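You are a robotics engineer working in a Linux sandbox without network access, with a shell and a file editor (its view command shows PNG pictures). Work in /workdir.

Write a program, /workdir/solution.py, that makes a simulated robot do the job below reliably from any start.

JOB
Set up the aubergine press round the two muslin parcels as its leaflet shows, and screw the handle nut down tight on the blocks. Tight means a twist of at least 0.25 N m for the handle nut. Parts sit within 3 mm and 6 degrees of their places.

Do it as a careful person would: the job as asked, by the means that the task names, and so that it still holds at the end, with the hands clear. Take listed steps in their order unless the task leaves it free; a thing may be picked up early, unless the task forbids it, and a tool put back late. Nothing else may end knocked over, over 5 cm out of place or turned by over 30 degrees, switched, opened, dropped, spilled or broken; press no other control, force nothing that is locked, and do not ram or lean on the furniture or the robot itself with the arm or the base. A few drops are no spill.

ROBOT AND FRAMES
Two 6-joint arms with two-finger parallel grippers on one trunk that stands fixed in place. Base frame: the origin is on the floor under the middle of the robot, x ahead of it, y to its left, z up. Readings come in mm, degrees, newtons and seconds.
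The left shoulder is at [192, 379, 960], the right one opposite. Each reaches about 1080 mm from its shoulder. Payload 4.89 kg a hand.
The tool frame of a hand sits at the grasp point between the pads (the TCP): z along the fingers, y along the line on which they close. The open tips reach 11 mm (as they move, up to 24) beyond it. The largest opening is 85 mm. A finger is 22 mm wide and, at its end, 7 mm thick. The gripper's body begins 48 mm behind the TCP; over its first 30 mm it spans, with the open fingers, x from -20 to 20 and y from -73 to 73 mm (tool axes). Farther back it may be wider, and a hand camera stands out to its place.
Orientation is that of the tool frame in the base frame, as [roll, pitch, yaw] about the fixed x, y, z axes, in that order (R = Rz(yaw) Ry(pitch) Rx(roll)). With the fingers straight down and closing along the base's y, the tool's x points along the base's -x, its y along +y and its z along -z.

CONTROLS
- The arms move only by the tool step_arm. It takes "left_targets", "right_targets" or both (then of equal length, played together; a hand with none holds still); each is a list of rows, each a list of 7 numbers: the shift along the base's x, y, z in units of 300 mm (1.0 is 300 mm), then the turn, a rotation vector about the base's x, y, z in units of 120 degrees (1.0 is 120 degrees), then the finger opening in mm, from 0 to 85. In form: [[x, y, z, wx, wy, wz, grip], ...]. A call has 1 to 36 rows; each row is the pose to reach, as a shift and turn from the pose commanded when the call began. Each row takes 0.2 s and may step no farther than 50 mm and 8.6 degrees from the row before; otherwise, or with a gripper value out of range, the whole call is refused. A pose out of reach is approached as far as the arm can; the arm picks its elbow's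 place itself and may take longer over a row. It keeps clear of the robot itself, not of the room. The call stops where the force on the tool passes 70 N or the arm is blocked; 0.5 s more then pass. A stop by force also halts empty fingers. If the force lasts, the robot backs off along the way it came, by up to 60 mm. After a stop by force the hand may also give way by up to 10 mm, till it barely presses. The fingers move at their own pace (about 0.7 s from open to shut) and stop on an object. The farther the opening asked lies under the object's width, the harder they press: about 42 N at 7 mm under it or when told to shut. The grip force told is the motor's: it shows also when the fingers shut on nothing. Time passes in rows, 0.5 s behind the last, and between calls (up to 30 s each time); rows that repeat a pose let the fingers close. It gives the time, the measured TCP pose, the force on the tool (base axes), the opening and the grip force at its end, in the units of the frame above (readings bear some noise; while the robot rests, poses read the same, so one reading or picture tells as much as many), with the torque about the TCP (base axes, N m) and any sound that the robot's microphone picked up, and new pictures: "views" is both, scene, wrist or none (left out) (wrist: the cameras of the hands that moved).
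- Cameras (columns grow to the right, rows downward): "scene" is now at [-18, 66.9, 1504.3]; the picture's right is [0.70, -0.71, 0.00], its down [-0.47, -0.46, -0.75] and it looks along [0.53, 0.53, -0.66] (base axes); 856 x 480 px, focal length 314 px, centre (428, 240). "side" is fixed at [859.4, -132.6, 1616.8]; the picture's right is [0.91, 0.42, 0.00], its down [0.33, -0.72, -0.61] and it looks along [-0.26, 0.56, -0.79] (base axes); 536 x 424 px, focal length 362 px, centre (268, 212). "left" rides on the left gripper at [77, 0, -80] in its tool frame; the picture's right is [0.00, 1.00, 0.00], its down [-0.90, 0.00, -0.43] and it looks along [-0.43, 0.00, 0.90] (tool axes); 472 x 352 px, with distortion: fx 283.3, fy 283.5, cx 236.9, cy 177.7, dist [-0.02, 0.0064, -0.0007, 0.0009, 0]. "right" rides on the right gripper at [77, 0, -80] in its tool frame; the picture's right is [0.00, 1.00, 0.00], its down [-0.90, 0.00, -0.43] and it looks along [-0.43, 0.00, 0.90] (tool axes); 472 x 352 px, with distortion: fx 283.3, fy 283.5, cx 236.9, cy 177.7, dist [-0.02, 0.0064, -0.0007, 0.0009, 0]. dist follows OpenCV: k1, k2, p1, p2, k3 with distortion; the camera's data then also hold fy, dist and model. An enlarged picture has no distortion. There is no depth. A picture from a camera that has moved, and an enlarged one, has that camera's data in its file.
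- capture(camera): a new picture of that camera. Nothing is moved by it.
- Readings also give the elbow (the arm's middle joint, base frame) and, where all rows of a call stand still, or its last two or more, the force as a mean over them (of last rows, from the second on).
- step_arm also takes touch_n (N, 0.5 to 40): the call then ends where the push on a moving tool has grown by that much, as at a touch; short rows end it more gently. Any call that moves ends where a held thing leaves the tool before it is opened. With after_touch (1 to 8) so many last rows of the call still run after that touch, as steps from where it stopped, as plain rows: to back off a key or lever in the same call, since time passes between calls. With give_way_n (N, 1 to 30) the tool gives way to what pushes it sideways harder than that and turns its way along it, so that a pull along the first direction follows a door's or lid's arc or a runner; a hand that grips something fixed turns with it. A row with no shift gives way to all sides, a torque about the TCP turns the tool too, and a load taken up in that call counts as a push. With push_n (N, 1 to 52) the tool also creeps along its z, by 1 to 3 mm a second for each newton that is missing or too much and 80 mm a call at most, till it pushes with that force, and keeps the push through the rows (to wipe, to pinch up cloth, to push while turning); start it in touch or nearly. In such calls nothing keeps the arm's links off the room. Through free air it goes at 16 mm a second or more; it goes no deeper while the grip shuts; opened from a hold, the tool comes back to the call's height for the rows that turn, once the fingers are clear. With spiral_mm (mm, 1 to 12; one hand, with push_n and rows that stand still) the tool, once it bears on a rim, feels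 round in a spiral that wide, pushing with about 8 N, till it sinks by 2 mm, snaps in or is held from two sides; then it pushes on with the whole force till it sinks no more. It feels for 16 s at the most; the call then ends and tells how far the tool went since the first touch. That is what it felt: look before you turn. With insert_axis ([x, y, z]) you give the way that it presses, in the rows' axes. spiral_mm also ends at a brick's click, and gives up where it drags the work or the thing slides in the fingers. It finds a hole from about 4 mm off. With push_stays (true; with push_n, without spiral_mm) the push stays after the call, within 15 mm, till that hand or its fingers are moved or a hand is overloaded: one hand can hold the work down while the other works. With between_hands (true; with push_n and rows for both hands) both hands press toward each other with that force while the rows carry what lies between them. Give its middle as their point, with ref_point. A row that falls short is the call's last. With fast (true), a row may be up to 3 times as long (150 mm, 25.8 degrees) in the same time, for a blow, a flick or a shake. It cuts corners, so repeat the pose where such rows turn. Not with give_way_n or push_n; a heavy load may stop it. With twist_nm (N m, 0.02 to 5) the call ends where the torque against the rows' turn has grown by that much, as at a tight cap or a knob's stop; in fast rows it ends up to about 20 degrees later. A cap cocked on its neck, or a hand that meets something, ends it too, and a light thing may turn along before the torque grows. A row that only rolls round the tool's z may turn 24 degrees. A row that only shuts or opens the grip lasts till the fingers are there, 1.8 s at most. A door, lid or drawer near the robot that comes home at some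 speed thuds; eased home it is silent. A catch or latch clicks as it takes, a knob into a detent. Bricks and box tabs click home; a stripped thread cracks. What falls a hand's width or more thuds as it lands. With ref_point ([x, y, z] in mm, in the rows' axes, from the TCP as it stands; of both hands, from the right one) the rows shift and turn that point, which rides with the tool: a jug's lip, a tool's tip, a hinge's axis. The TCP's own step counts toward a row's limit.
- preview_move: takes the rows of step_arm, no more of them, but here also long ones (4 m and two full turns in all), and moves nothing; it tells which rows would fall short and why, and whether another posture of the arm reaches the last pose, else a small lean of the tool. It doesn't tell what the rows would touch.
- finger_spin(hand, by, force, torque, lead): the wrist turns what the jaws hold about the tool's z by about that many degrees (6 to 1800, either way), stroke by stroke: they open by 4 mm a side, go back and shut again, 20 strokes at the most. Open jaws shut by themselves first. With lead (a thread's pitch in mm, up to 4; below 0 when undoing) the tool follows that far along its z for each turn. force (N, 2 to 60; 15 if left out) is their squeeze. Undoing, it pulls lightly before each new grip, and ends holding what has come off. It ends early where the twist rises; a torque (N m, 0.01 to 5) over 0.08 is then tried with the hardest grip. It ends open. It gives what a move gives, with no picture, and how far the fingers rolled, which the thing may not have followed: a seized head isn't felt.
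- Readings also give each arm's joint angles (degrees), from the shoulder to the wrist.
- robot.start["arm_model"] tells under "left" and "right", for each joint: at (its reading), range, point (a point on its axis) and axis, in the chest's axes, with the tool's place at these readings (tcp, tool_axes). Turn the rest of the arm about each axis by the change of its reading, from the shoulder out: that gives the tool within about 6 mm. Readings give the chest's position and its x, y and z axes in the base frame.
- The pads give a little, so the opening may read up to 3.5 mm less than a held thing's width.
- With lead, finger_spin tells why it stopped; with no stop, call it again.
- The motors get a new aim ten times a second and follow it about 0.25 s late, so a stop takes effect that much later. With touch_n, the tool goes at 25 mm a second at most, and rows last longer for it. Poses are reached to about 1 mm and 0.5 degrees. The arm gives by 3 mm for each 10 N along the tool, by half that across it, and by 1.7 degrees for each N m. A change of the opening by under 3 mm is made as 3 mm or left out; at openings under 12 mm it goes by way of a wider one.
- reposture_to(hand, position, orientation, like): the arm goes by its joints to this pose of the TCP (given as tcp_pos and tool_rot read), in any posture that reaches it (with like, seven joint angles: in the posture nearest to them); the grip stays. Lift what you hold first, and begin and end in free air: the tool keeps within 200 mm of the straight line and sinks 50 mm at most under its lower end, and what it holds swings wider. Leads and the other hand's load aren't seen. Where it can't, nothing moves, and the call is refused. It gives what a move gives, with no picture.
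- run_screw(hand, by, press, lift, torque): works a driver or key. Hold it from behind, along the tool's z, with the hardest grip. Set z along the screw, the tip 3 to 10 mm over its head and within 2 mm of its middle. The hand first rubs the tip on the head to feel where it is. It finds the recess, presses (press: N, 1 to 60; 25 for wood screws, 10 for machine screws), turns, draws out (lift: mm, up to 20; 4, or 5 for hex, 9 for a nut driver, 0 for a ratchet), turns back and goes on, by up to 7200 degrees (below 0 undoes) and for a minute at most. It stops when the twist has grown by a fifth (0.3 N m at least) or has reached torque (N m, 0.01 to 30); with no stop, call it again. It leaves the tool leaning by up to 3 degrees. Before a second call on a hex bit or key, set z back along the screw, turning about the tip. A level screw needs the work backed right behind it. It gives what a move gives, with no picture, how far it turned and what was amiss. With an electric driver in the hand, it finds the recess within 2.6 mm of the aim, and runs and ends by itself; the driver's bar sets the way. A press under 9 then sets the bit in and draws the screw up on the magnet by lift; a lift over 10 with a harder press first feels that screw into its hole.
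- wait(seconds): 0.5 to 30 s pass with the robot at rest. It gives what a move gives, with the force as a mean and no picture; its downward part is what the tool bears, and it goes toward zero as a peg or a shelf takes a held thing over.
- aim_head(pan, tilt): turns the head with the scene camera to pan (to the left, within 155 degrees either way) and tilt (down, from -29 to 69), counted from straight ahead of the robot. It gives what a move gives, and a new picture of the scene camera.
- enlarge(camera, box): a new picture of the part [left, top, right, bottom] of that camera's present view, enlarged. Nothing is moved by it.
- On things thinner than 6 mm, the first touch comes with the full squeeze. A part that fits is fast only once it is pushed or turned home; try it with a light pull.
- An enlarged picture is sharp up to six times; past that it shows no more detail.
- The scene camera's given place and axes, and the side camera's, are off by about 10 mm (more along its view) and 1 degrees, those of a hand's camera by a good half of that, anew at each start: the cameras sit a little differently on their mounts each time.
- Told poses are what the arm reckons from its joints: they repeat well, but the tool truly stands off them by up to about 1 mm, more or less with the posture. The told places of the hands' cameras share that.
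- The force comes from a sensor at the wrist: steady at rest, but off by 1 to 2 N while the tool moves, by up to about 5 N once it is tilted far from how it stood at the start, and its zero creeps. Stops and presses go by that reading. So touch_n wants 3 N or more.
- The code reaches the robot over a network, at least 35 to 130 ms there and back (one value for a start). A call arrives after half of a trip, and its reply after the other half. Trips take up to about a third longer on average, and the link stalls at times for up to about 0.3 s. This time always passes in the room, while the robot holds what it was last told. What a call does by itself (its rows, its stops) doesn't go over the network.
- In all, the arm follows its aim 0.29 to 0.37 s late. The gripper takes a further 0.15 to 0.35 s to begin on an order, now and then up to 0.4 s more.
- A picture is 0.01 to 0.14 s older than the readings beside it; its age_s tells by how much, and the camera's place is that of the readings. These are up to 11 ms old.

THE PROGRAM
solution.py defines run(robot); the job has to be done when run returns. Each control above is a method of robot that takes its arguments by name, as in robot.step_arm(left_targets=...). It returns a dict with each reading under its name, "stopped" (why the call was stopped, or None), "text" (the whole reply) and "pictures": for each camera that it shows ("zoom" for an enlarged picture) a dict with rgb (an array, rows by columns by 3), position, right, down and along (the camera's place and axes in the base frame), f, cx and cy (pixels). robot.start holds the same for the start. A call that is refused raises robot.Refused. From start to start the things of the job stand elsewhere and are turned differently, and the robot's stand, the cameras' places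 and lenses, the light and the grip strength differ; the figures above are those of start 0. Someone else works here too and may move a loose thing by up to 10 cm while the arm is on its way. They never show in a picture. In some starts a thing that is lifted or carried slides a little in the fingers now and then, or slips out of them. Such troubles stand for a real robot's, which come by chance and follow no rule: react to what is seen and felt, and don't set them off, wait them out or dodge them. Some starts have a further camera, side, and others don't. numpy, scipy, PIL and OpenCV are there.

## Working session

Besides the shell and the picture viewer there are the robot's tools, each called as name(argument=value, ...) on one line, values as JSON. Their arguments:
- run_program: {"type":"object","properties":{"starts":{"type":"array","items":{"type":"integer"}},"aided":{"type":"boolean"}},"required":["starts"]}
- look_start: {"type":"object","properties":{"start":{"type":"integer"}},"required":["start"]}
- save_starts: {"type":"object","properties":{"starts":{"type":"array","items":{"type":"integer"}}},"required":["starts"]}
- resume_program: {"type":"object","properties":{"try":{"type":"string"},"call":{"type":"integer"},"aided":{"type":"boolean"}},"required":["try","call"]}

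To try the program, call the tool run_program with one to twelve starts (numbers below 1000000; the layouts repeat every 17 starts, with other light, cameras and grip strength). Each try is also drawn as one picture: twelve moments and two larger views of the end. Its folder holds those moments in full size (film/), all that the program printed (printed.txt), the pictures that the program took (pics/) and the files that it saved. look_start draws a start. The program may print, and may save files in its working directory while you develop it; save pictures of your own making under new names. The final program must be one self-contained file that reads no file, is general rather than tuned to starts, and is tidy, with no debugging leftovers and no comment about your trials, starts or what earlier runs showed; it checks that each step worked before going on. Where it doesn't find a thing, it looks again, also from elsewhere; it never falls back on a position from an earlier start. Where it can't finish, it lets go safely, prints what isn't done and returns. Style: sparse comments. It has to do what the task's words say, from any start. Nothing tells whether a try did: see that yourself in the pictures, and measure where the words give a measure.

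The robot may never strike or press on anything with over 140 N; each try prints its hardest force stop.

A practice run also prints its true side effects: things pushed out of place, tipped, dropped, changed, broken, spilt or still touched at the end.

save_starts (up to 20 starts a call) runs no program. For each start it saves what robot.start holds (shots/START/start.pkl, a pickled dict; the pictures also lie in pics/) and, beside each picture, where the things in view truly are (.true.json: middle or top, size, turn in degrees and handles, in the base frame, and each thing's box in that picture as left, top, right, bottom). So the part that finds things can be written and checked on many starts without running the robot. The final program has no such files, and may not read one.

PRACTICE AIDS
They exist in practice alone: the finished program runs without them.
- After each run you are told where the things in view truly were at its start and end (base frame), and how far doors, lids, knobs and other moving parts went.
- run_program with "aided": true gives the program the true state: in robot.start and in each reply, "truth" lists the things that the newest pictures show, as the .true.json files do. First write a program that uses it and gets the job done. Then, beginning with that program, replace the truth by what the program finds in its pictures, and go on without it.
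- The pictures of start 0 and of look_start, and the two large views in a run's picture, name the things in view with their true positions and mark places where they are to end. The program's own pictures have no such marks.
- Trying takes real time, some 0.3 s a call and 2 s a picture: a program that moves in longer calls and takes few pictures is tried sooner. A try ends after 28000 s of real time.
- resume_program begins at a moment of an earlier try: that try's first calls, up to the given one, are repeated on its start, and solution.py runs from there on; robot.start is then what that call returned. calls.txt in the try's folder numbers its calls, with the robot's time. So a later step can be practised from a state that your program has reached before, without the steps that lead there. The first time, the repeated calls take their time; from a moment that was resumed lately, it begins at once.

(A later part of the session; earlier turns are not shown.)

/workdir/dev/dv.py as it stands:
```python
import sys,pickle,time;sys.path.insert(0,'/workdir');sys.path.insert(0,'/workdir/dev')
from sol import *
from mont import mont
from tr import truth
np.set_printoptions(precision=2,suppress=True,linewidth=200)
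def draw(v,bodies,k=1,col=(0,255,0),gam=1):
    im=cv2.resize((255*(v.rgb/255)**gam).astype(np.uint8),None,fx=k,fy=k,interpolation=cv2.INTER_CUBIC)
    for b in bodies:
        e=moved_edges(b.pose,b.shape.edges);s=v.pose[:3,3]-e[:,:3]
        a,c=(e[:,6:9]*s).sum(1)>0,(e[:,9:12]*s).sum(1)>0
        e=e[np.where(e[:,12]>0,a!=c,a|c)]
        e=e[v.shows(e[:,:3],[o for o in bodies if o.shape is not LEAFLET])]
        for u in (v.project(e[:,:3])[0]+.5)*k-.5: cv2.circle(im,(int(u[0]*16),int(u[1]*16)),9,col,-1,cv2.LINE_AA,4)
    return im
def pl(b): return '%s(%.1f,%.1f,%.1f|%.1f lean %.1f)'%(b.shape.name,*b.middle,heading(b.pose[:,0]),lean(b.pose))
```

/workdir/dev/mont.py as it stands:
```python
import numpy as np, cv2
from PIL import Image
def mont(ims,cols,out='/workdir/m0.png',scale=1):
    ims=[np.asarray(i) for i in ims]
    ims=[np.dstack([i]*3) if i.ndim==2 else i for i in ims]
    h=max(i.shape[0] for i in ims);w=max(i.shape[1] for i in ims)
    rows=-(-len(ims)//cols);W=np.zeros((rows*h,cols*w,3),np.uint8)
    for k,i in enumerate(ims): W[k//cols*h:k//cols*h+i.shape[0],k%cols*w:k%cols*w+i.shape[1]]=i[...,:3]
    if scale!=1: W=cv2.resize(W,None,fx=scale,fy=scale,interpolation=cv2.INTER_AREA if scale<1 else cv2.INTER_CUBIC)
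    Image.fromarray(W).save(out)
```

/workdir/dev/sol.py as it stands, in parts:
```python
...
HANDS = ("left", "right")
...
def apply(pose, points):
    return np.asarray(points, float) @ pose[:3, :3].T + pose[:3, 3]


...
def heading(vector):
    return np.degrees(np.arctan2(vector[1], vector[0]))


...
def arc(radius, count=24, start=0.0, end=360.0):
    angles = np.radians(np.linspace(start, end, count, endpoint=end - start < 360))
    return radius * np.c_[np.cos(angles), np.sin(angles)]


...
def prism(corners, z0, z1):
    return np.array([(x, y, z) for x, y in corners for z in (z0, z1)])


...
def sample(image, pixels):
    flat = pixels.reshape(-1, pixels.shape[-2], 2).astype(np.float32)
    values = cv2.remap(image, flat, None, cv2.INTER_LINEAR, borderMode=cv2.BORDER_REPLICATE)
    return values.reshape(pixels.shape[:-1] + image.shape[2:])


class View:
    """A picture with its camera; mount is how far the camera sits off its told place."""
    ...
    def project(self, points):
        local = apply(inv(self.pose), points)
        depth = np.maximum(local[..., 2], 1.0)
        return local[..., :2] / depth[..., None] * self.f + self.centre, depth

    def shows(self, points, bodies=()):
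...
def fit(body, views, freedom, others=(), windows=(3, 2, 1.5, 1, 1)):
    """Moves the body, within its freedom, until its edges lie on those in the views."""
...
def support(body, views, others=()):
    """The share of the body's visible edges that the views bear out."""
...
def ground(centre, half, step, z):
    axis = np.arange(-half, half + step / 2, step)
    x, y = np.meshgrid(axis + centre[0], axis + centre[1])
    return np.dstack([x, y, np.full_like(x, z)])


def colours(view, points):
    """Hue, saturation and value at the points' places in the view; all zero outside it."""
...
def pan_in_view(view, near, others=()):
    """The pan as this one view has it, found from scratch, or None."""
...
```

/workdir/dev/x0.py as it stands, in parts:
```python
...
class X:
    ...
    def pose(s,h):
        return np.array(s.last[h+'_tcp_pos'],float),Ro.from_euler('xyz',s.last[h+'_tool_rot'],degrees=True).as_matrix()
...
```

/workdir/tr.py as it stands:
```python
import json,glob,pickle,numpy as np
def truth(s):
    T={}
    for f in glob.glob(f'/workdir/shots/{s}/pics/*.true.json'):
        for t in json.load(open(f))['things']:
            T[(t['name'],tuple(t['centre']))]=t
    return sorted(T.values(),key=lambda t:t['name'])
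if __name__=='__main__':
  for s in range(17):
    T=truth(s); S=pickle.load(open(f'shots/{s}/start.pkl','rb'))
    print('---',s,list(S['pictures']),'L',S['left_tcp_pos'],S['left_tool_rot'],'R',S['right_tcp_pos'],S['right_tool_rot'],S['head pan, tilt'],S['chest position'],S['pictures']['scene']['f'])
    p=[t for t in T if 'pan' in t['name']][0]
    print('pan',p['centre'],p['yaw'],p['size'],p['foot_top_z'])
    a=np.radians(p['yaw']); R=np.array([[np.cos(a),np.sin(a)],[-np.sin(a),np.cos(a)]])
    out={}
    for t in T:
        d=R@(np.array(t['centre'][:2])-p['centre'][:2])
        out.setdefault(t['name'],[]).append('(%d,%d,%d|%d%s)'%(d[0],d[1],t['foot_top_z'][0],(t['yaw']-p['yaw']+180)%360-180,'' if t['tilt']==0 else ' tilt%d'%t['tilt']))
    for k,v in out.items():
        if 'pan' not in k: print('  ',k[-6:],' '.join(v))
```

run_program(starts=[18,19,20,21,22,25,26,27])

```text
start 18: the program ran to its end; ended at 73 s after 39 calls; force stops 0; side effects: none; picture: runs/008_start18/film.png
truly, at the start (base frame, mm): red press pan middle [761.0, -116.0, 813.0], turned -88.0 degrees; basket stave middle [796.0, 260.0, 795.0], turned -51.0 degrees; basket stave middle [832.0, 177.0, 795.0], turned -91.0 degrees; basket stave middle [729.0, 259.0, 795.0], turned 60.0 degrees; basket stave middle [735.0, 33.0, 795.0], turned -36.0 degrees; basket stave middle [871.0, 174.0, 795.0], turned -175.0 degrees; basket stave middle [984.0, 184.0, 790.0], turned -88.0 degrees; basket stave middle [862.0, 227.0, 795.0], turned -106.0 degrees; basket stave middle [871.0, 27.0, 795.0], turned -12.0 degrees; steel hoop middle [718.0, 149.0, 754.0], turned -91.0 degrees; muslin parcel middle [879.0, -318.0, 771.0], turned -89.0 degrees; half board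 middle [810.0, -319.0, 758.0], turned -89.0 degrees; pressing block middle [708.0, -287.0, 757.0], turned -89.0 degrees; muslin parcel middle [881.0, -433.0, 771.0], turned -89.0 degrees; half board middle [812.0, -435.0, 758.0], turned -89.0 degrees; pressing block middle [709.0, -339.0, 757.0], turned -89.0 degrees
truly, at the end (base frame, mm): red press pan middle [761.0, -116.0, 813.0], turned -88.0 degrees; basket stave middle [796.0, 260.0, 795.0], turned -51.0 degrees; basket stave middle [832.0, 177.0, 795.0], turned -91.0 degrees; basket stave middle [729.0, 259.0, 795.0], turned 60.0 degrees; basket stave middle [735.0, 33.0, 795.0], turned -36.0 degrees; basket stave middle [871.0, 174.0, 795.0], turned -175.0 degrees; basket stave middle [984.0, 184.0, 790.0], turned -88.0 degrees; basket stave middle [862.0, 227.0, 795.0], turned -106.0 degrees; basket stave middle [871.0, 27.0, 795.0], turned -12.0 degrees; steel hoop middle [718.0, 149.0, 754.0], turned -91.0 degrees; muslin parcel middle [879.0, -318.0, 771.0], turned -89.0 degrees; half board middle [810.0, -319.0, 758.0], turned -89.0 degrees; pressing block middle [708.0, -287.0, 757.0], turned -89.0 degrees; muslin parcel middle [881.0, -433.0, 771.0], turned -89.0 degrees; half board middle [812.0, -435.0, 758.0], turned -89.0 degrees; pressing block middle [709.0, -339.0, 757.0], turned -89.0 degrees
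left True [ 4.29 -0.33 -7.92 -0.01  0.11  0.18] [ 769.65 -116.02] -88.40004940415228 22.2 23.360341548919678
right True [ 2.98  6.44 -1.56  0.07  0.41 -0.05] [ 769.82 -115.14] -88.27800798496204 61.1 58.531848192214966
68.43896222114563

start 19: the program ran to its end; ended at 64 s after 39 calls; force stops 0; side effects: none; picture: runs/008_start19/film.png
truly, at the start (base frame, mm): red press pan middle [774.0, -49.0, 813.0], turned -96.0 degrees; basket stave middle [815.0, 297.0, 795.0], turned -175.0 degrees; basket stave middle [693.0, 297.0, 795.0], turned 165.0 degrees; basket stave middle [850.0, 170.0, 795.0], turned -90.0 degrees; basket stave middle [755.0, 298.0, 795.0], turned -71.0 degrees; basket stave middle [889.0, 117.0, 795.0], turned -37.0 degrees; basket stave middle [893.0, 211.0, 795.0], turned -59.0 degrees; basket stave middle [954.0, 230.0, 795.0], turned -88.0 degrees; basket stave middle [763.0, 95.0, 795.0], turned 48.0 degrees; steel hoop middle [737.0, 200.0, 754.0], turned -90.0 degrees; muslin parcel middle [906.0, -265.0, 771.0], turned -95.0 degrees; half board middle [700.0, -329.0, 758.0], turned -18.0 degrees; pressing block middle [673.0, -229.0, 757.0], turned 3.0 degrees; muslin parcel middle [895.0, -380.0, 771.0], turned -95.0 degrees; half board middle [798.0, -372.0, 758.0], turned -73.0 degrees; pressing block middle [740.0, -254.0, 757.0], turned 95.0 degrees
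truly, at the end (base frame, mm): red press pan middle [774.0, -49.0, 813.0], turned -96.0 degrees; basket stave middle [815.0, 297.0, 795.0], turned -175.0 degrees; basket stave middle [693.0, 297.0, 795.0], turned 165.0 degrees; basket stave middle [850.0, 170.0, 795.0], turned -90.0 degrees; basket stave middle [755.0, 298.0, 795.0], turned -71.0 degrees; basket stave middle [889.0, 117.0, 795.0], turned -37.0 degrees; basket stave middle [893.0, 211.0, 795.0], turned -59.0 degrees; basket stave middle [954.0, 230.0, 795.0], turned -88.0 degrees; basket stave middle [763.0, 95.0, 795.0], turned 48.0 degrees; steel hoop middle [737.0, 200.0, 754.0], turned -90.0 degrees; muslin parcel middle [906.0, -265.0, 771.0], turned -95.0 degrees; half board middle [700.0, -329.0, 758.0], turned -18.0 degrees; pressing block middle [673.0, -229.0, 757.0], turned 3.0 degrees; muslin parcel middle [895.0, -380.0, 771.0], turned -95.0 degrees; half board middle [798.0, -372.0, 758.0], turned -73.0 degrees; pressing block middle [740.0, -254.0, 757.0], turned 95.0 degrees
left True [-2.69  3.3   0.53  0.7   1.13 -0.24] [783.25 -49.62] -95.78077402920462 20.6 20.866968393325806
right True [-4.72  0.61  1.61 -0.56 -0.05 -0.01] [783.41 -49.76] -95.7180325181725 55.0 52.379814863204956
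61.62153482437134

start 20: the program ran to its end; ended at 68 s after 38 calls; force stops 0; side effects: none; picture: runs/008_start20/film.png
truly, at the start (base frame, mm): red press pan middle [798.0, -112.0, 813.0], turned -91.0 degrees; basket stave middle [850.0, 240.0, 795.0], turned -90.0 degrees; basket stave middle [885.0, 60.0, 795.0], turned 114.0 degrees; basket stave middle [792.0, 38.0, 795.0], turned 34.0 degrees; basket stave middle [850.0, 60.0, 795.0], turned -90.0 degrees; basket stave middle [880.0, 126.0, 795.0], turned 107.0 degrees; basket stave middle [983.0, 217.0, 790.0], turned -104.0 degrees; basket stave middle [920.0, 120.0, 795.0], turned -90.0 degrees; basket stave middle [893.0, 193.0, 795.0], turned -114.0 degrees; steel hoop middle [737.0, 150.0, 754.0], turned -90.0 degrees; muslin parcel middle [881.0, -313.0, 771.0], turned -93.0 degrees; half board middle [789.0, -346.0, 758.0], turned -7.0 degrees; pressing block middle [778.0, -256.0, 757.0], turned -101.0 degrees; muslin parcel middle [875.0, -429.0, 771.0], turned -93.0 degrees; half board middle [817.0, -429.0, 758.0], turned 82.0 degrees; pressing block middle [677.0, -328.0, 757.0], turned 131.0 degrees
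truly, at the end (base frame, mm): red press pan middle [714.0, -123.0, 813.0], turned -91.0 degrees; basket stave middle [850.0, 240.0, 795.0], turned -90.0 degrees; basket stave middle [885.0, 60.0, 795.0], turned 114.0 degrees; basket stave middle [792.0, 38.0, 795.0], turned 34.0 degrees; basket stave middle [850.0, 60.0, 795.0], turned -90.0 degrees; basket stave middle [880.0, 126.0, 795.0], turned 107.0 degrees; basket stave middle [983.0, 217.0, 790.0], turned -104.0 degrees; basket stave middle [920.0, 120.0, 795.0], turned -90.0 degrees; basket stave middle [893.0, 193.0, 795.0], turned -114.0 degrees; steel hoop middle [737.0, 150.0, 754.0], turned -90.0 degrees; muslin parcel middle [881.0, -313.0, 771.0], turned -93.0 degrees; half board middle [789.0, -346.0, 758.0], turned -7.0 degrees; pressing block middle [778.0, -256.0, 757.0], turned -101.0 degrees; muslin parcel middle [875.0, -429.0, 771.0], turned -93.0 degrees; half board middle [817.0, -429.0, 758.0], turned 82.0 degrees; pressing block middle [677.0, -328.0, 757.0], turned 131.0 degrees
left False [0. 0. 0. 0. 0. 0.] [ 815.5 -113. ] 0.0 21.7 21.751729726791382
right True [ 1.72  3.92 -1.09  0.3  -0.08  0.85] [ 724.92 -123.6 ] -92.35495715349339 57.4 54.62592625617981
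64.00891733169556

start 21: the program ran to its end; ended at 70 s after 40 calls; force stops 0; side effects: none; picture: runs/008_start21/film.png
truly, at the start (base frame, mm): red press pan middle [828.0, 48.0, 813.0], turned -83.0 degrees; basket stave middle [890.0, 306.0, 795.0], turned 104.0 degrees; basket stave middle [890.0, 348.0, 795.0], turned -165.0 degrees; basket stave middle [850.0, 270.0, 795.0], turned -90.0 degrees; basket stave middle [799.0, 200.0, 795.0], turned -4.0 degrees; basket stave middle [901.0, 403.0, 795.0], turned 92.0 degrees; basket stave middle [948.0, 393.0, 795.0], turned 101.0 degrees; basket stave middle [682.0, 188.0, 795.0], turned 7.0 degrees; basket stave middle [890.0, 232.0, 795.0], turned 163.0 degrees; steel hoop middle [737.0, 300.0, 754.0], turned -90.0 degrees; muslin parcel middle [912.0, -168.0, 771.0], turned 83.0 degrees; half board middle [842.0, -191.0, 758.0], turned -91.0 degrees; pressing block middle [742.0, -155.0, 757.0], turned -91.0 degrees; muslin parcel middle [930.0, -305.0, 771.0], turned -79.0 degrees; half board middle [839.0, -307.0, 758.0], turned -91.0 degrees; pressing block middle [750.0, -198.0, 757.0], turned 104.0 degrees
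truly, at the end (base frame, mm): red press pan middle [828.0, 48.0, 813.0], turned -83.0 degrees; basket stave middle [890.0, 306.0, 795.0], turned 104.0 degrees; basket stave middle [890.0, 348.0, 795.0], turned -165.0 degrees; basket stave middle [850.0, 270.0, 795.0], turned -90.0 degrees; basket stave middle [799.0, 200.0, 795.0], turned -4.0 degrees; basket stave middle [901.0, 403.0, 795.0], turned 92.0 degrees; basket stave middle [948.0, 393.0, 795.0], turned 101.0 degrees; basket stave middle [682.0, 188.0, 795.0], turned 7.0 degrees; basket stave middle [890.0, 232.0, 795.0], turned 163.0 degrees; steel hoop middle [737.0, 300.0, 754.0], turned -90.0 degrees; muslin parcel middle [912.0, -168.0, 771.0], turned 83.0 degrees; half board middle [842.0, -191.0, 758.0], turned -91.0 degrees; pressing block middle [742.0, -155.0, 757.0], turned -91.0 degrees; muslin parcel middle [930.0, -305.0, 771.0], turned -79.0 degrees; half board middle [839.0, -307.0, 758.0], turned -91.0 degrees; pressing block middle [750.0, -198.0, 757.0], turned 104.0 degrees
left True [-3.48 -0.17  0.71  0.31  0.47 -1.12] [839.39  50.3 ] -80.56097664864092 21.8 22.108517169952393
right True [-1.77  0.61  4.71 -0.07  0.24 -0.23] [837.25  50.61] -82.35686380411302 59.6 56.74999141693115
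65.7827250957489

start 22: the program ran to its end; ended at 70 s after 40 calls; force stops 0; side effects: none; picture: runs/008_start22/film.png
truly, at the start (base frame, mm): red press pan middle [818.0, 27.0, 813.0], turned -82.0 degrees; basket stave middle [876.0, 322.0, 795.0], turned -41.0 degrees; basket stave middle [883.0, 204.0, 795.0], turned 75.0 degrees; basket stave middle [846.0, 261.0, 795.0], turned -91.0 degrees; basket stave middle [845.0, 201.0, 795.0], turned -91.0 degrees; basket stave middle [789.0, 364.0, 795.0], turned 7.0 degrees; basket stave middle [808.0, 403.0, 795.0], turned -12.0 degrees; basket stave middle [875.0, 268.0, 795.0], turned 77.0 degrees; basket stave middle [915.0, 200.0, 795.0], turned -91.0 degrees; steel hoop middle [727.0, 249.0, 754.0], turned -63.0 degrees; muslin parcel middle [894.0, -186.0, 771.0], turned -92.0 degrees; half board middle [811.0, -177.0, 758.0], turned 91.0 degrees; pressing block middle [725.0, -146.0, 757.0], turned -92.0 degrees; muslin parcel middle [890.0, -302.0, 771.0], turned -92.0 degrees; half board middle [821.0, -299.0, 758.0], turned -92.0 degrees; pressing block middle [723.0, -198.0, 757.0], turned -92.0 degrees
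truly, at the end (base frame, mm): red press pan middle [818.0, 27.0, 813.0], turned -82.0 degrees; basket stave middle [876.0, 322.0, 795.0], turned -41.0 degrees; basket stave middle [883.0, 204.0, 795.0], turned 75.0 degrees; basket stave middle [846.0, 261.0, 795.0], turned -91.0 degrees; basket stave middle [845.0, 201.0, 795.0], turned -91.0 degrees; basket stave middle [789.0, 364.0, 795.0], turned 7.0 degrees; basket stave middle [808.0, 403.0, 795.0], turned -12.0 degrees; basket stave middle [875.0, 268.0, 795.0], turned 77.0 degrees; basket stave middle [915.0, 200.0, 795.0], turned -91.0 degrees; steel hoop middle [727.0, 249.0, 754.0], turned -63.0 degrees; muslin parcel middle [894.0, -186.0, 771.0], turned -92.0 degrees; half board middle [811.0, -177.0, 758.0], turned 91.0 degrees; pressing block middle [725.0, -146.0, 757.0], turned -92.0 degrees; muslin parcel middle [890.0, -302.0, 771.0], turned -92.0 degrees; half board middle [821.0, -299.0, 758.0], turned -92.0 degrees; pressing block middle [723.0, -198.0, 757.0], turned -92.0 degrees
left True [ 0.4   2.94  1.87 -0.5   0.39 -0.7 ] [826.47  27.15] -82.44338413271008 21.8 23.20934796333313
right True [-0.94 -1.26 -3.07 -0.01  0.01 -0.23] [826.76  27.45] -82.33990746391518 60.2 58.89756655693054
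67.81963324546814

start 25: the program ran to its end; ended at 68 s after 38 calls; force stops 0; side effects: none; picture: runs/008_start25/film.png
truly, at the start (base frame, mm): red press pan middle [779.0, -114.0, 813.0], turned 92.0 degrees; basket stave middle [988.0, 227.0, 790.0], turned 74.0 degrees; basket stave middle [850.0, 180.0, 795.0], turned -90.0 degrees; basket stave middle [882.0, 240.0, 795.0], turned -54.0 degrees; basket stave middle [762.0, 245.0, 795.0], turned -131.0 degrees; basket stave middle [717.0, 243.0, 795.0], turned 180.0 degrees; basket stave middle [942.0, 247.0, 795.0], turned -97.0 degrees; basket stave middle [881.0, 137.0, 795.0], turned -153.0 degrees; basket stave middle [920.0, 60.0, 795.0], turned -90.0 degrees; steel hoop middle [720.0, 110.0, 754.0], turned -16.0 degrees; muslin parcel middle [890.0, -331.0, 771.0], turned -87.0 degrees; half board middle [826.0, -307.0, 758.0], turned -69.0 degrees; pressing block middle [718.0, -305.0, 757.0], turned -87.0 degrees; muslin parcel middle [895.0, -447.0, 771.0], turned -87.0 degrees; half board middle [826.0, -450.0, 758.0], turned -87.0 degrees; pressing block middle [703.0, -390.0, 757.0], turned -86.0 degrees
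truly, at the end (base frame, mm): red press pan middle [832.0, -101.0, 813.0], turned 96.0 degrees; basket stave middle [988.0, 227.0, 790.0], turned 74.0 degrees; basket stave middle [850.0, 180.0, 795.0], turned -90.0 degrees; basket stave middle [882.0, 240.0, 795.0], turned -54.0 degrees; basket stave middle [762.0, 245.0, 795.0], turned -131.0 degrees; basket stave middle [717.0, 243.0, 795.0], turned 180.0 degrees; basket stave middle [942.0, 247.0, 795.0], turned -97.0 degrees; basket stave middle [881.0, 137.0, 795.0], turned -153.0 degrees; basket stave middle [920.0, 60.0, 795.0], turned -90.0 degrees; steel hoop middle [720.0, 110.0, 754.0], turned -16.0 degrees; muslin parcel middle [890.0, -331.0, 771.0], turned -87.0 degrees; half board middle [826.0, -307.0, 758.0], turned -69.0 degrees; pressing block middle [718.0, -305.0, 757.0], turned -87.0 degrees; muslin parcel middle [895.0, -447.0, 771.0], turned -87.0 degrees; half board middle [826.0, -450.0, 758.0], turned -87.0 degrees; pressing block middle [703.0, -390.0, 757.0], turned -86.0 degrees
left True [ 6.78 -4.71 -0.11 -0.09 -0.29 -0.45] [824.12 -98.21] 96.16254096864253 22.0 22.275847911834717
right True [ 4.38 -3.09 -3.9  -0.29  0.37 -0.37] [ 823.01 -100.49] 95.83831013369198 56.8 54.48554086685181
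64.55920028686523

start 26: the program ran to its end; ended at 70 s after 39 calls; force stops 0; side effects: none; picture: runs/008_start26/film.png
truly, at the start (base frame, mm): red press pan middle [760.0, -67.0, 813.0], turned 101.0 degrees; basket stave middle [892.0, 215.0, 795.0], turned 135.0 degrees; basket stave middle [850.0, 230.0, 795.0], turned -90.0 degrees; basket stave middle [850.0, 170.0, 795.0], turned -90.0 degrees; basket stave middle [947.0, 157.0, 795.0], turned -123.0 degrees; basket stave middle [938.0, 281.0, 795.0], turned 90.0 degrees; basket stave middle [751.0, 103.0, 795.0], turned 42.0 degrees; basket stave middle [798.0, 87.0, 795.0], turned 37.0 degrees; basket stave middle [891.0, 165.0, 795.0], turned 118.0 degrees; steel hoop middle [721.0, 218.0, 754.0], turned -102.0 degrees; muslin parcel middle [883.0, -293.0, 771.0], turned -91.0 degrees; half board middle [813.0, -292.0, 758.0], turned -91.0 degrees; pressing block middle [713.0, -256.0, 757.0], turned -91.0 degrees; muslin parcel middle [881.0, -409.0, 771.0], turned -91.0 degrees; half board middle [811.0, -408.0, 758.0], turned -91.0 degrees; pressing block middle [712.0, -308.0, 757.0], turned -91.0 degrees
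truly, at the end (base frame, mm): red press pan middle [760.0, -67.0, 813.0], turned 101.0 degrees; basket stave middle [892.0, 215.0, 795.0], turned 135.0 degrees; basket stave middle [850.0, 230.0, 795.0], turned -90.0 degrees; basket stave middle [850.0, 170.0, 795.0], turned -90.0 degrees; basket stave middle [947.0, 157.0, 795.0], turned -123.0 degrees; basket stave middle [938.0, 281.0, 795.0], turned 90.0 degrees; basket stave middle [751.0, 103.0, 795.0], turned 42.0 degrees; basket stave middle [798.0, 87.0, 795.0], turned 37.0 degrees; basket stave middle [891.0, 165.0, 795.0], turned 118.0 degrees; steel hoop middle [721.0, 218.0, 754.0], turned -102.0 degrees; muslin parcel middle [883.0, -293.0, 771.0], turned -91.0 degrees; half board middle [813.0, -292.0, 758.0], turned -91.0 degrees; pressing block middle [713.0, -256.0, 757.0], turned -91.0 degrees; muslin parcel middle [881.0, -409.0, 771.0], turned -91.0 degrees; half board middle [811.0, -408.0, 758.0], turned -91.0 degrees; pressing block middle [712.0, -308.0, 757.0], turned -91.0 degrees
left True [-0.32  1.95  3.03 -0.16  0.35  0.16] [750.06 -68.99] 101.43195873398417 21.4 22.104172945022583
right True [-2.99  4.96 -8.2   0.51  0.4  -0.77] [751.3  -68.01] 101.58670604369526 58.9 56.40315294265747
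66.2923276424408

start 27: the program ran to its end; ended at 70 s after 38 calls; force stops 0; side effects: none; picture: runs/008_start27/film.png
truly, at the start (base frame, mm): red press pan middle [832.0, -106.0, 813.0], turned 88.0 degrees; basket stave middle [734.0, 49.0, 795.0], turned 156.0 degrees; basket stave middle [813.0, 250.0, 795.0], turned -21.0 degrees; basket stave middle [789.0, 49.0, 795.0], turned 106.0 degrees; basket stave middle [841.0, 56.0, 795.0], turned -92.0 degrees; basket stave middle [918.0, 234.0, 795.0], turned -92.0 degrees; basket stave middle [766.0, 257.0, 795.0], turned 14.0 degrees; basket stave middle [866.0, 106.0, 795.0], turned 74.0 degrees; basket stave middle [911.0, 54.0, 795.0], turned -92.0 degrees; steel hoop middle [732.0, 151.0, 754.0], turned -92.0 degrees; muslin parcel middle [919.0, -305.0, 771.0], turned -111.0 degrees; half board middle [839.0, -320.0, 758.0], turned -94.0 degrees; pressing block middle [748.0, -298.0, 757.0], turned -35.0 degrees; muslin parcel middle [901.0, -440.0, 771.0], turned -94.0 degrees; half board middle [832.0, -436.0, 758.0], turned -94.0 degrees; pressing block middle [725.0, -364.0, 757.0], turned 85.0 degrees
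truly, at the end (base frame, mm): red press pan middle [832.0, -106.0, 813.0], turned 88.0 degrees; basket stave middle [734.0, 49.0, 795.0], turned 156.0 degrees; basket stave middle [813.0, 250.0, 795.0], turned -21.0 degrees; basket stave middle [789.0, 49.0, 795.0], turned 106.0 degrees; basket stave middle [841.0, 56.0, 795.0], turned -92.0 degrees; basket stave middle [918.0, 234.0, 795.0], turned -92.0 degrees; basket stave middle [766.0, 257.0, 795.0], turned 14.0 degrees; basket stave middle [866.0, 106.0, 795.0], turned 74.0 degrees; basket stave middle [911.0, 54.0, 795.0], turned -92.0 degrees; steel hoop middle [732.0, 151.0, 754.0], turned -92.0 degrees; muslin parcel middle [919.0, -305.0, 771.0], turned -111.0 degrees; half board middle [839.0, -320.0, 758.0], turned -94.0 degrees; pressing block middle [748.0, -298.0, 757.0], turned -35.0 degrees; muslin parcel middle [901.0, -440.0, 771.0], turned -94.0 degrees; half board middle [832.0, -436.0, 758.0], turned -94.0 degrees; pressing block middle [725.0, -364.0, 757.0], turned 85.0 degrees
left True [ 6.   -3.49 -4.28  0.03 -0.46  0.23] [ 824.06 -104.93] 87.5936700156095 22.1 23.03575587272644
right True [-0.65  1.17  2.4  -0.    0.26  0.25] [ 823.8  -104.96] 87.54069868543087 58.8 55.79840898513794
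65.16033744812012
```

```bash
cd /workdir/dev; cat > t3.py <<'E'
from dv import *
import glob
for f in sorted(glob.glob('/workdir/runs/00[78]_*/rec.pkl')):
  D=pickle.load(open(f,'rb')); print(f)
  for cam in HANDS:
    P=[p for p in D['pics'] if p['tag']=='cal' and p['cam']==cam]
    views=[View(p['pic'],np.eye(4),p['w']) for p in P]
    near=D['pan'][:2,3]; o=[]
    for v in views:
        pan=pan_in_view(v,near)
        if pan is None: o.append('none'); continue
        fit(pan,[v],np.diag([5,5,8,1,1,2]),windows=(3,2,1.5,1,.8))
        o.append('(%.0f,%.0f,%.0f|%.1f s%.2f)'%(*pan.pose[:3,3],heading(pan.pose[:,0]),support(pan,[v])))
    print('  ',cam[0],*o)
E
python t3.py; cat > t4.py <<'E'
from dv import *
ims=[]
for s in (18,19,20,21,22,25,26,27):
    D=pickle.load(open(f'/workdir/runs/008_start{s}/rec.pkl','rb'))
    P=[p for p in D['pics'] if p['tag']=='cal' and p['cam']=='right']
    ims.append(P[2]['pic']['rgb']); 
print(ims[0].shape)
mont(ims,4)
E
python t4.py
```

```text
/workdir/runs/007_start0/rec.pkl
   l (703,441,734|-39.1 s0.93) (700,439,732|-39.1 s0.90) (699,442,733|-39.2 s0.96) (698,446,734|-39.1 s0.94) (702,448,734|-39.1 s0.93) (704,445,734|-39.0 s0.93)
   r
/workdir/runs/007_start7/rec.pkl
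   l (840,-69,744|-102.2 s0.58) (848,-76,744|-104.4 s0.48) (833,-79,742|5.5 s0.49) (834,-81,739|-103.7 s0.54) (827,-72,743|-105.0 s0.54) (836,-69,742|-104.0 s0.57)
   r (834,-79,740|33.0 s0.83) (830,-73,738|-102.0 s0.97) (831,-68,740|-102.0 s0.96) (837,-67,740|-102.0 s0.95) (842,-70,739|-101.9 s0.90) (844,-74,740|-102.0 s0.96)
/workdir/runs/008_start18/rec.pkl
   l (775,-115,732|-88.3 s0.95) (775,-112,733|-88.2 s0.96) (774,-121,734|-88.3 s0.88) (769,-122,732|-88.2 s0.95) (766,-122,734|-88.3 s0.89) (765,-113,731|-88.3 s0.92)
   r (776,-112,736|-88.4 s0.86) (777,-120,737|-88.4 s0.97) (773,-121,735|-88.6 s0.98) (764,-120,737|-88.5 s0.94) (766,-109,736|-88.4 s0.98) (769,-109,734|-88.7 s0.89)
/workdir/runs/008_start19/rec.pkl
   l (786,-48,740|-96.4 s0.91) (788,-53,735|-96.9 s0.53) (783,-52,739|38.4 s0.87) (782,-53,738|-96.7 s0.93) (778,-49,741|-96.0 s0.68) (782,-47,741|-96.4 s0.91)
   r (788,-56,741|-95.8 s0.94) (783,-56,739|-95.7 s0.87) (780,-55,741|-95.6 s0.96) (777,-50,738|-95.7 s0.98) (779,-45,741|-95.7 s0.91) (788,-45,741|-95.8 s0.91)
/workdir/runs/008_start20/rec.pkl
   l (813,-112,743|-90.0 s0.41) (734,-123,739|0.3 s0.36) (732,-130,738|-85.2 s0.39) (731,-127,738|-1.8 s0.34) (729,-117,739|25.6 s0.31) (730,-124,742|-0.4 s0.40)
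   r (728,-124,739|-46.4 s0.52) (728,-127,741|-91.3 s0.55) (723,-128,745|-92.8 s0.57) (728,-126,740|-164.3 s0.27) (721,-122,743|-89.6 s0.51) (724,-121,739|-90.7 s0.55)
/workdir/runs/008_start21/rec.pkl
   l (838,49,743|-83.8 s0.52) (836,49,746|-84.0 s0.59) (836,52,741|-82.1 s0.55) (837,51,746|-82.9 s0.92) (838,49,743|-83.0 s0.56) (838,48,741|-84.5 s0.55)
   r (838,50,738|-82.6 s0.62) (840,48,738|-81.8 s0.59) (837,47,744|-82.6 s0.95) (835,49,744|-82.7 s0.93) (837,52,739|-81.8 s0.49) (839,52,744|-82.7 s0.96)
/workdir/runs/008_start22/rec.pkl
   l (831,24,739|-83.2 s0.88) (821,20,741|-83.2 s0.95) (820,26,739|-83.3 s0.90) (823,31,740|-83.2 s0.96) (823,33,737|-83.3 s0.88) (831,31,740|-83.2 s0.89)
   r (825,26,737|-82.5 s0.80) (825,27,736|-82.7 s0.89) (826,29,737|-82.5 s0.97) (828,30,737|-82.6 s0.93) (829,29,739|-82.6 s0.88) (827,24,738|-82.6 s0.96)
/workdir/runs/008_start25/rec.pkl
   l (827,-89,735|-160.5 s0.49) (830,-101,745|95.8 s0.93) (828,-103,742|51.9 s0.58) (821,-104,745|52.0 s0.65) (818,-104,743|96.9 s0.66) (817,-96,736|18.7 s0.47)
   r (822,-94,737|95.3 s0.86) (829,-98,737|95.4 s0.97) (831,-101,737|95.3 s0.98) (826,-107,737|95.4 s0.93) (819,-106,738|95.3 s0.90) (817,-103,737|95.3 s0.97)
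/workdir/runs/008_start26/rec.pkl
   l (753,-71,741|101.5 s0.89) (749,-73,743|101.5 s0.97) (746,-71,741|101.3 s0.92) (747,-66,741|101.4 s0.97) (749,-66,740|101.4 s0.76) (753,-67,742|11.5 s0.87)
   r (752,-66,739|102.0 s0.47) (752,-69,737|100.4 s0.47) (754,-66,733|100.7 s0.90) (751,-66,736|96.0 s0.45) (753,-71,731|100.7 s0.89) (754,-67,733|100.8 s0.60)
/workdir/runs/008_start27/rec.pkl
   l (827,-99,737|88.0 s0.97) (829,-109,739|88.1 s0.90) (827,-110,737|88.0 s0.95) (821,-111,739|88.0 s0.92) (820,-104,735|87.7 s0.88) (819,-104,738|88.0 s0.94)
   r (825,-105,736|88.5 s0.50) (828,-105,738|86.3 s0.52) (823,-108,741|87.5 s0.98) (825,-106,737|-1.4 s0.48) (820,-103,741|87.5 s0.88) (823,-103,741|87.6 s0.96)
(351, 472, 3)
```

View /workdir/m0.png

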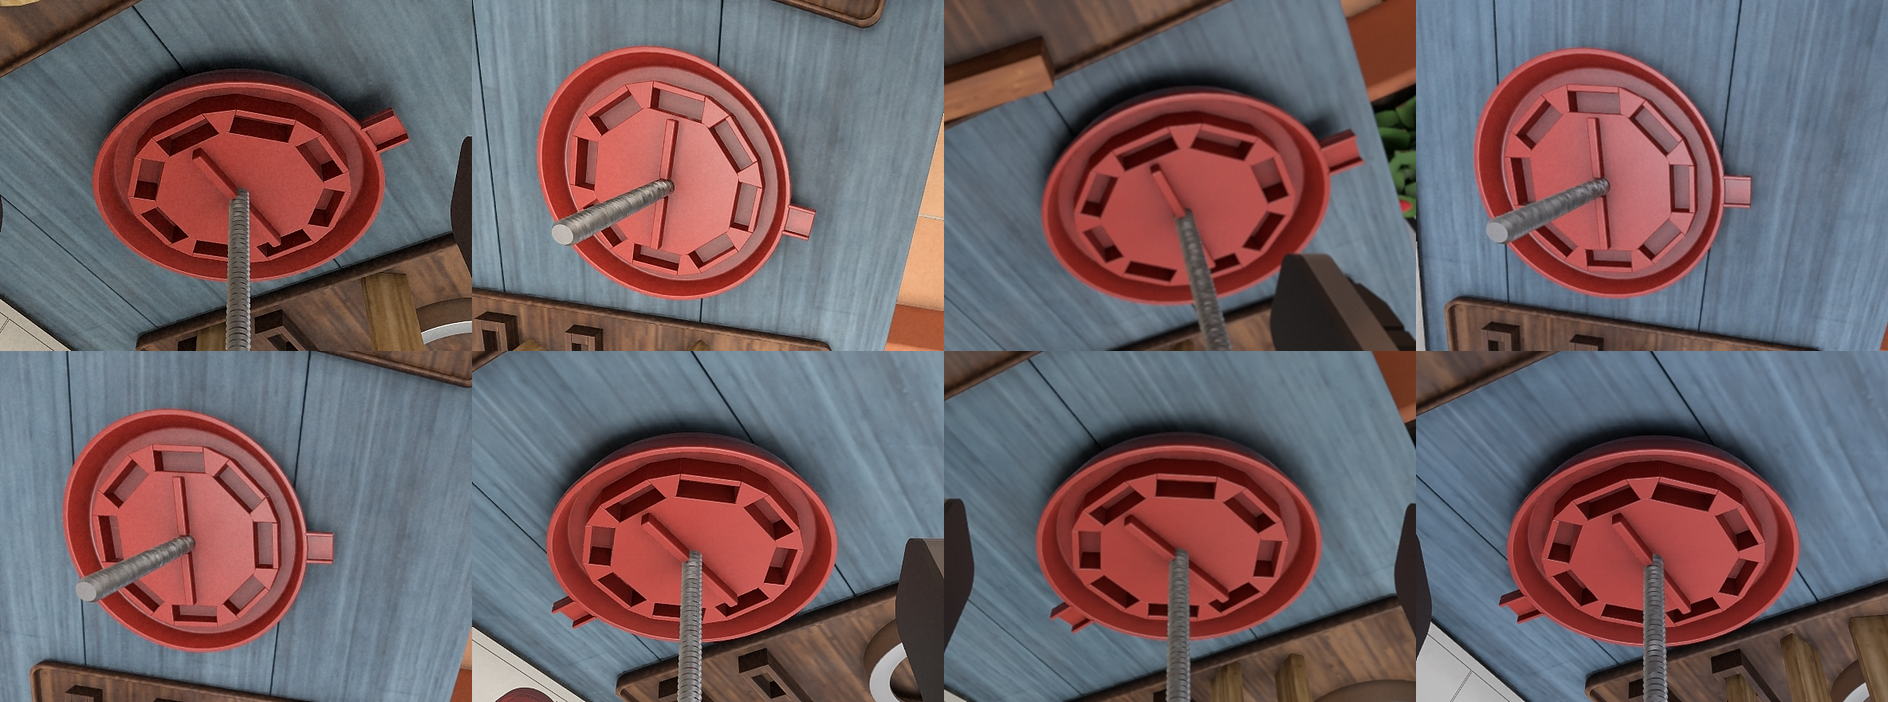

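```bash
cd /workdir/dev; cat > t4.py <<'E'
from dv import *
ims=[]
for s in ('007_start7','008_start20','008_start21','008_start25'):
    D=pickle.load(open(f'/workdir/runs/{s}/rec.pkl','rb'))
    P=[p for p in D['pics'] if p['tag'].startswith('survey')]
    print(len(P))
    ims+= [p['pic']['rgb'] for p in P[:6]]
mont(ims[-18:-6],3)
E
python t4.py
```

```text
3
6
6
6
```

View /workdir/m0.png

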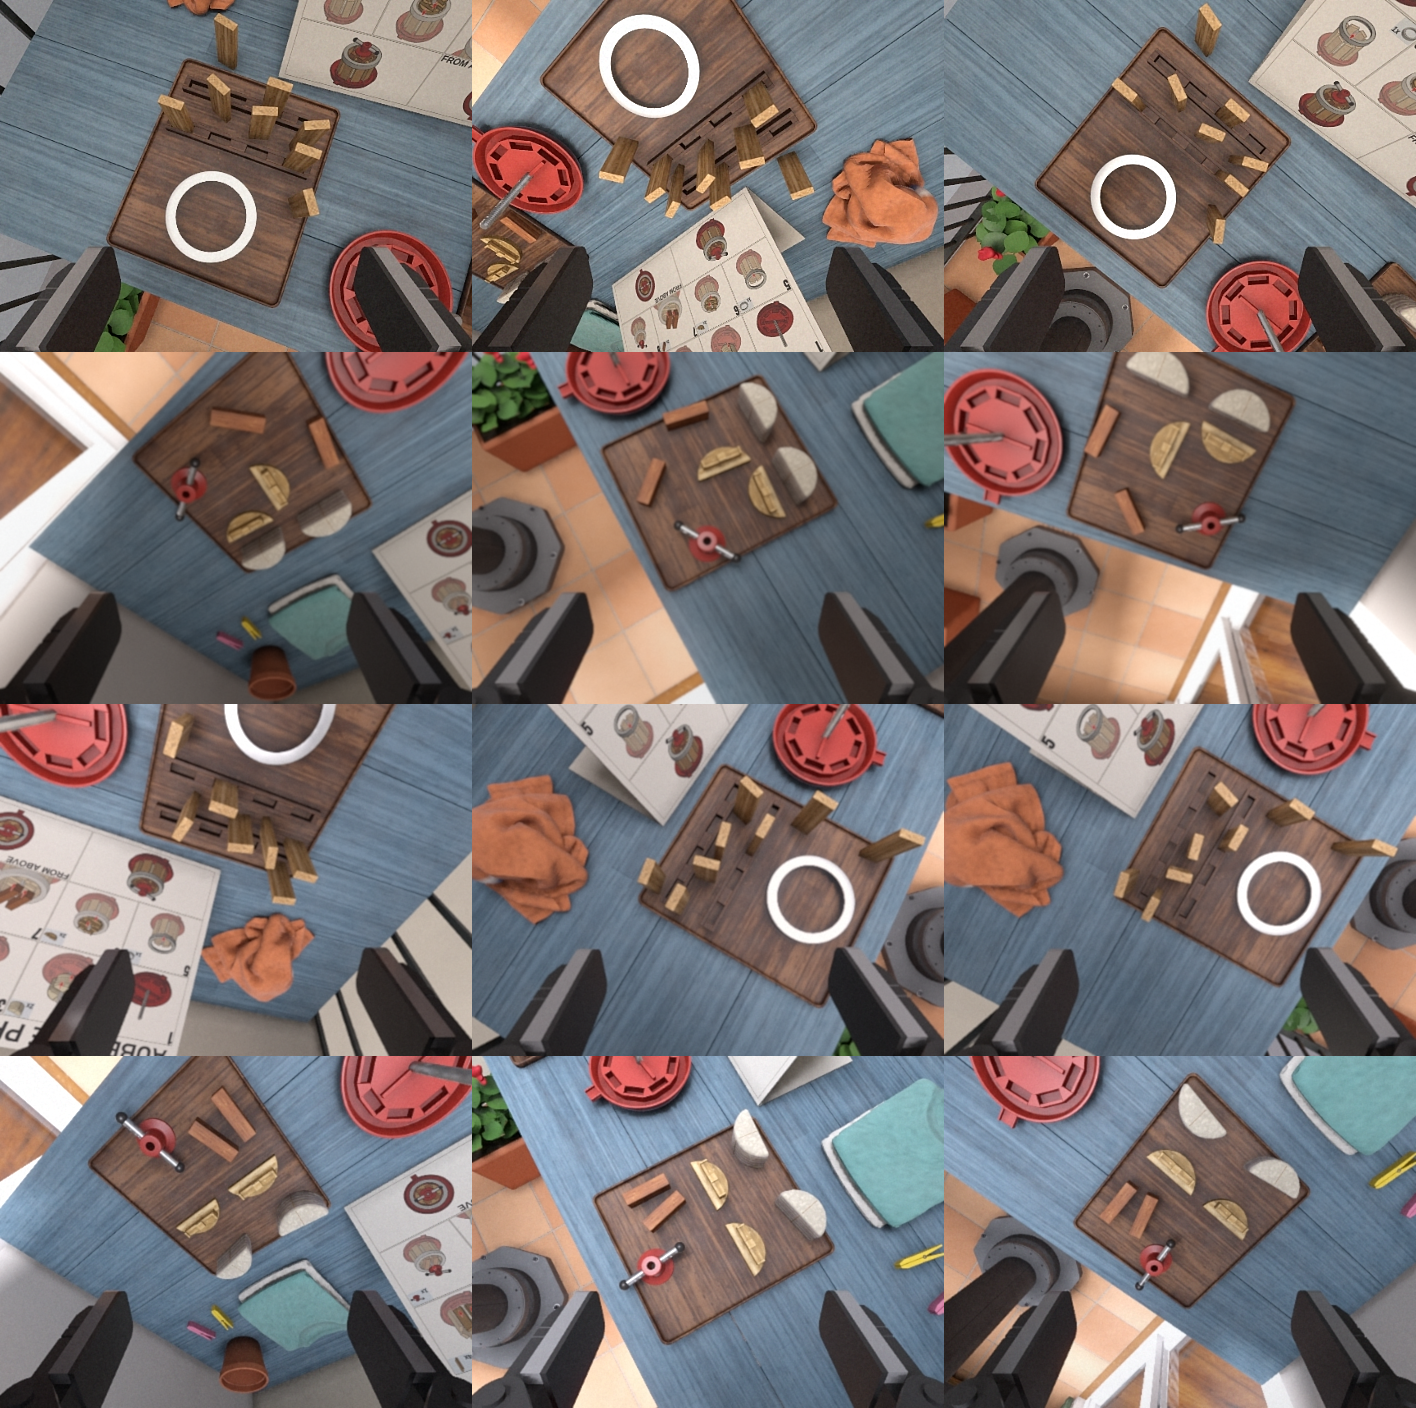

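```bash
cd /workdir; ls runs/008_start18; cat > dev/t5.py <<'E'
from dv import *
import glob
T={s:truth(s) for s in range(17)}
H={'basket stave':100,'steel hoop':19,'muslin parcel':52,'half board':22,'pressing block':24}
for f in sorted(glob.glob('/workdir/runs/00[78]_*/rec.pkl')):
  D=pickle.load(open(f,'rb')); s=int(f.split('start')[1].split('/')[0])
  for tag in('survey-1','survey1'):
    P=[p for p in D['pics'] if p['tag']==tag]
    if not P: continue
    out={}
    for p in P:
      v=View(p['pic'],D['mounts'][p['cam']],p['w'])
      for t in T[s%17]:
        if t['name'] not in H: continue
        c=np.r_[t['centre'][:2],t['foot_top_z'][0]+H[t['name']]]
        if 'hoop' in t['name']: c[0]+=59.5
        if (tag=='survey1')!=(t['name'] in('muslin parcel','half board','pressing block')): continue
        g=ground(c,2,1,c[2]).reshape(-1,3)
        if v.shows(g).all(): out.setdefault(t['name'][-6:],[]).append(np.median(colours(v,g),axis=1))
    print(s,*['%s h%.0f-%.0f s%.2f-%.2f v%.2f-%.2f |'%(k,*np.percentile(o,[15,85],axis=0).T.ravel()) for k,o in out.items()])
E
cd dev; python t5.py
```

```text
calls.txt
film
film.png
pics
printed.txt
rec.pkl
solution.py
0  stave h33-34 s0.29-0.31 v0.60-0.68 | l hoop h-152--145 s0.10-0.13 v0.88-0.94 |
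0  board h39-39 s0.29-0.32 v0.51-0.59 | parcel h67-83 s0.02-0.02 v0.49-0.54 |  block h17-18 s0.40-0.44 v0.42-0.46 |
7  board h31-32 s0.49-0.52 v0.75-0.87 | parcel h31-31 s0.31-0.33 v0.70-0.83 |  block h20-20 s0.58-0.61 v0.65-0.77 |
18  stave h32-32 s0.44-0.45 v0.69-0.80 | l hoop h-4-26 s0.01-0.02 v0.94-0.99 |
18  board h35-36 s0.44-0.47 v0.66-0.74 | parcel h35-38 s0.22-0.23 v0.63-0.69 |  block h21-22 s0.52-0.55 v0.55-0.62 |
19  stave h30-31 s0.41-0.43 v0.75-0.81 | l hoop h-86--44 s0.02-0.02 v0.89-0.95 |
19  board h35-36 s0.43-0.46 v0.70-0.80 | parcel h36-37 s0.20-0.21 v0.69-0.76 |  block h21-22 s0.51-0.54 v0.61-0.73 |
20  stave h31-32 s0.44-0.45 v0.75-0.89 | l hoop h-24-40 s0.00-0.03 v0.96-1.00 |
20  board h33-34 s0.41-0.51 v0.53-0.77 | parcel h33-33 s0.17-0.18 v0.66-0.75 |  block h20-20 s0.49-0.54 v0.59-0.68 |
21  stave h29-30 s0.38-0.42 v0.73-0.84 | l hoop h-47-27 s0.00-0.02 v0.92-1.00 |
21  board h35-36 s0.33-0.37 v0.76-0.95 | parcel h30-32 s0.09-0.10 v0.76-0.90 |  block h19-19 s0.42-0.46 v0.67-0.84 |
22  stave h30-31 s0.39-0.43 v0.72-0.83 | l hoop h-116--60 s0.02-0.03 v0.89-0.98 |
22  board h35-36 s0.38-0.42 v0.79-0.92 | parcel h35-36 s0.15-0.17 v0.76-0.84 |  block h20-21 s0.48-0.50 v0.67-0.79 |
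25  stave h34-35 s0.43-0.44 v0.70-0.76 | l hoop h67-90 s0.00-0.02 v0.86-0.99 |
25  board h36-36 s0.40-0.43 v0.71-0.81 | parcel h36-36 s0.17-0.18 v0.66-0.73 |  block h20-21 s0.48-0.52 v0.58-0.67 |
26  stave h33-34 s0.37-0.39 v0.78-0.87 | l hoop h-145-18 s0.01-0.03 v0.93-0.99 |
26  board h37-38 s0.39-0.41 v0.70-0.76 | parcel h39-40 s0.15-0.16 v0.67-0.71 |  block h21-21 s0.48-0.50 v0.60-0.64 |
27  stave h34-36 s0.35-0.36 v0.60-0.67 | l hoop h-169--155 s0.07-0.09 v0.96-0.98 |
27  board h35-35 s0.37-0.40 v0.58-0.69 | parcel h33-35 s0.10-0.11 v0.54-0.64 |  block h18-19 s0.45-0.49 v0.48-0.56 |
```

```bash
cd /workdir; cat > dev/t5.py <<'E'
from dv import *
import glob
T={s:truth(s) for s in range(17)}
H={'basket stave':100,'steel hoop':19,'muslin parcel':52,'half board':22,'pressing block':24}
def ch(v,g):
    g=g[v.shows(g)]
    if len(g)<3: return None
    c=np.median(sample(v.rgb,v.project(g)[0][None])[0],axis=0); return np.log(c[[0,2]]/c[1])*100
for f in sorted(glob.glob('/workdir/runs/00[78]_*/rec.pkl')):
  D=pickle.load(open(f,'rb')); s=int(f.split('start')[1].split('/')[0])
  for cam in HANDS:
    out={}
    for p in [p for p in D['pics'] if p['cam']==cam]:
      v=View(p['pic'],D['mounts'][p['cam']],p['w']); tag=p['tag']
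      if tag=='cal':
        out.setdefault('pan',[]).append(ch(v,apply(D['pan'],np.vstack([prism(arc(r),25,25) for r in(20,30,40)]))))
        out.setdefault('table',[]).append(ch(v,apply(D['pan'],np.vstack([prism(arc(r),0,0) for r in(105,115,125)]))))
        continue
      for t in T[s%17]:
        if t['name'] not in H: continue
        c=np.r_[t['centre'][:2],t['foot_top_z'][0]+H[t['name']]]
        if 'hoop' in t['name']: c[0]+=59.5
        if (tag=='survey1')!=(t['name'] in('muslin parcel','half board','pressing block')): continue
        out.setdefault(t['name'][-6:],[]).append(ch(v,ground(c,2,1,c[2]).reshape(-1,3)))
    out={k:np.median([x for x in o if x is not None],axis=0) for k,o in out.items()}
    if out: print(s,cam[0],'T',out['table'].round(),*['%s %4d %4d |'%(k,*(o-out['table'])) for k,o in out.items() if k!='table'])
E
cd dev; python t5.py
```

```text
0 l T [-22.  20.] pan   75  -12 |  stave   35  -42 | l hoop   15  -12 |  board   33  -45 | parcel   20  -21 |  block   55  -38 |
7 l T [-8.  7.] pan   82  -15 |
7 r T [-1.  1.] pan   79  -15 |  board   27  -43 | parcel   17  -22 |  block   49  -40 |
18 l T [-11.   9.] pan   84  -16 |  stave   34  -44 | l hoop   12   -9 |
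18 r T [-10.   5.] pan   78  -14 |  board   31  -45 | parcel   19  -21 |  block   52  -40 |
19 l T [-8.  8.] pan   66  -12 |  stave   30  -40 | l hoop    8   -6 |
19 r T [-8.  6.] pan   70  -13 |  board   28  -45 | parcel   16  -20 |  block   49  -39 |
20 l T [-4.  7.] pan   73  -14 |  stave   27  -41 | l hoop    4   -7 |
20 r T [-7. 10.] pan   70  -13 |  board   28  -45 | parcel   14  -20 |  block   48  -39 |
21 l T [-8. 12.] pan   82  -13 |  stave   29  -39 | l hoop    8  -12 |
21 r T [-15.  16.] pan   79  -14 |  board   30  -43 | parcel   19  -20 |  block   51  -37 |
22 l T [-9. 12.] pan   78  -14 |  stave   30  -41 | l hoop    8   -9 |
22 r T [-12.  11.] pan   77  -14 |  board   29  -44 | parcel   18  -20 |  block   50  -38 |
25 l T [-13.   8.] pan   95  -19 |  stave   33  -44 | l hoop   12   -8 |
25 r T [-12.  10.] pan   82  -15 |  board   29  -44 | parcel   18  -22 |  block   50  -38 |
26 l T [-15.  12.] pan   75  -13 |  stave   33  -41 | l hoop   13  -10 |
26 r T [-13.  10.] pan   76  -13 |  board   29  -44 | parcel   18  -21 |  block   50  -38 |
27 l T [-20.  16.] pan   91  -15 |  stave   35  -43 | l hoop   14  -12 |
27 r T [-15.  16.] pan   82  -14 |  board   32  -47 | parcel   19  -22 |  block   54  -40 |
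```

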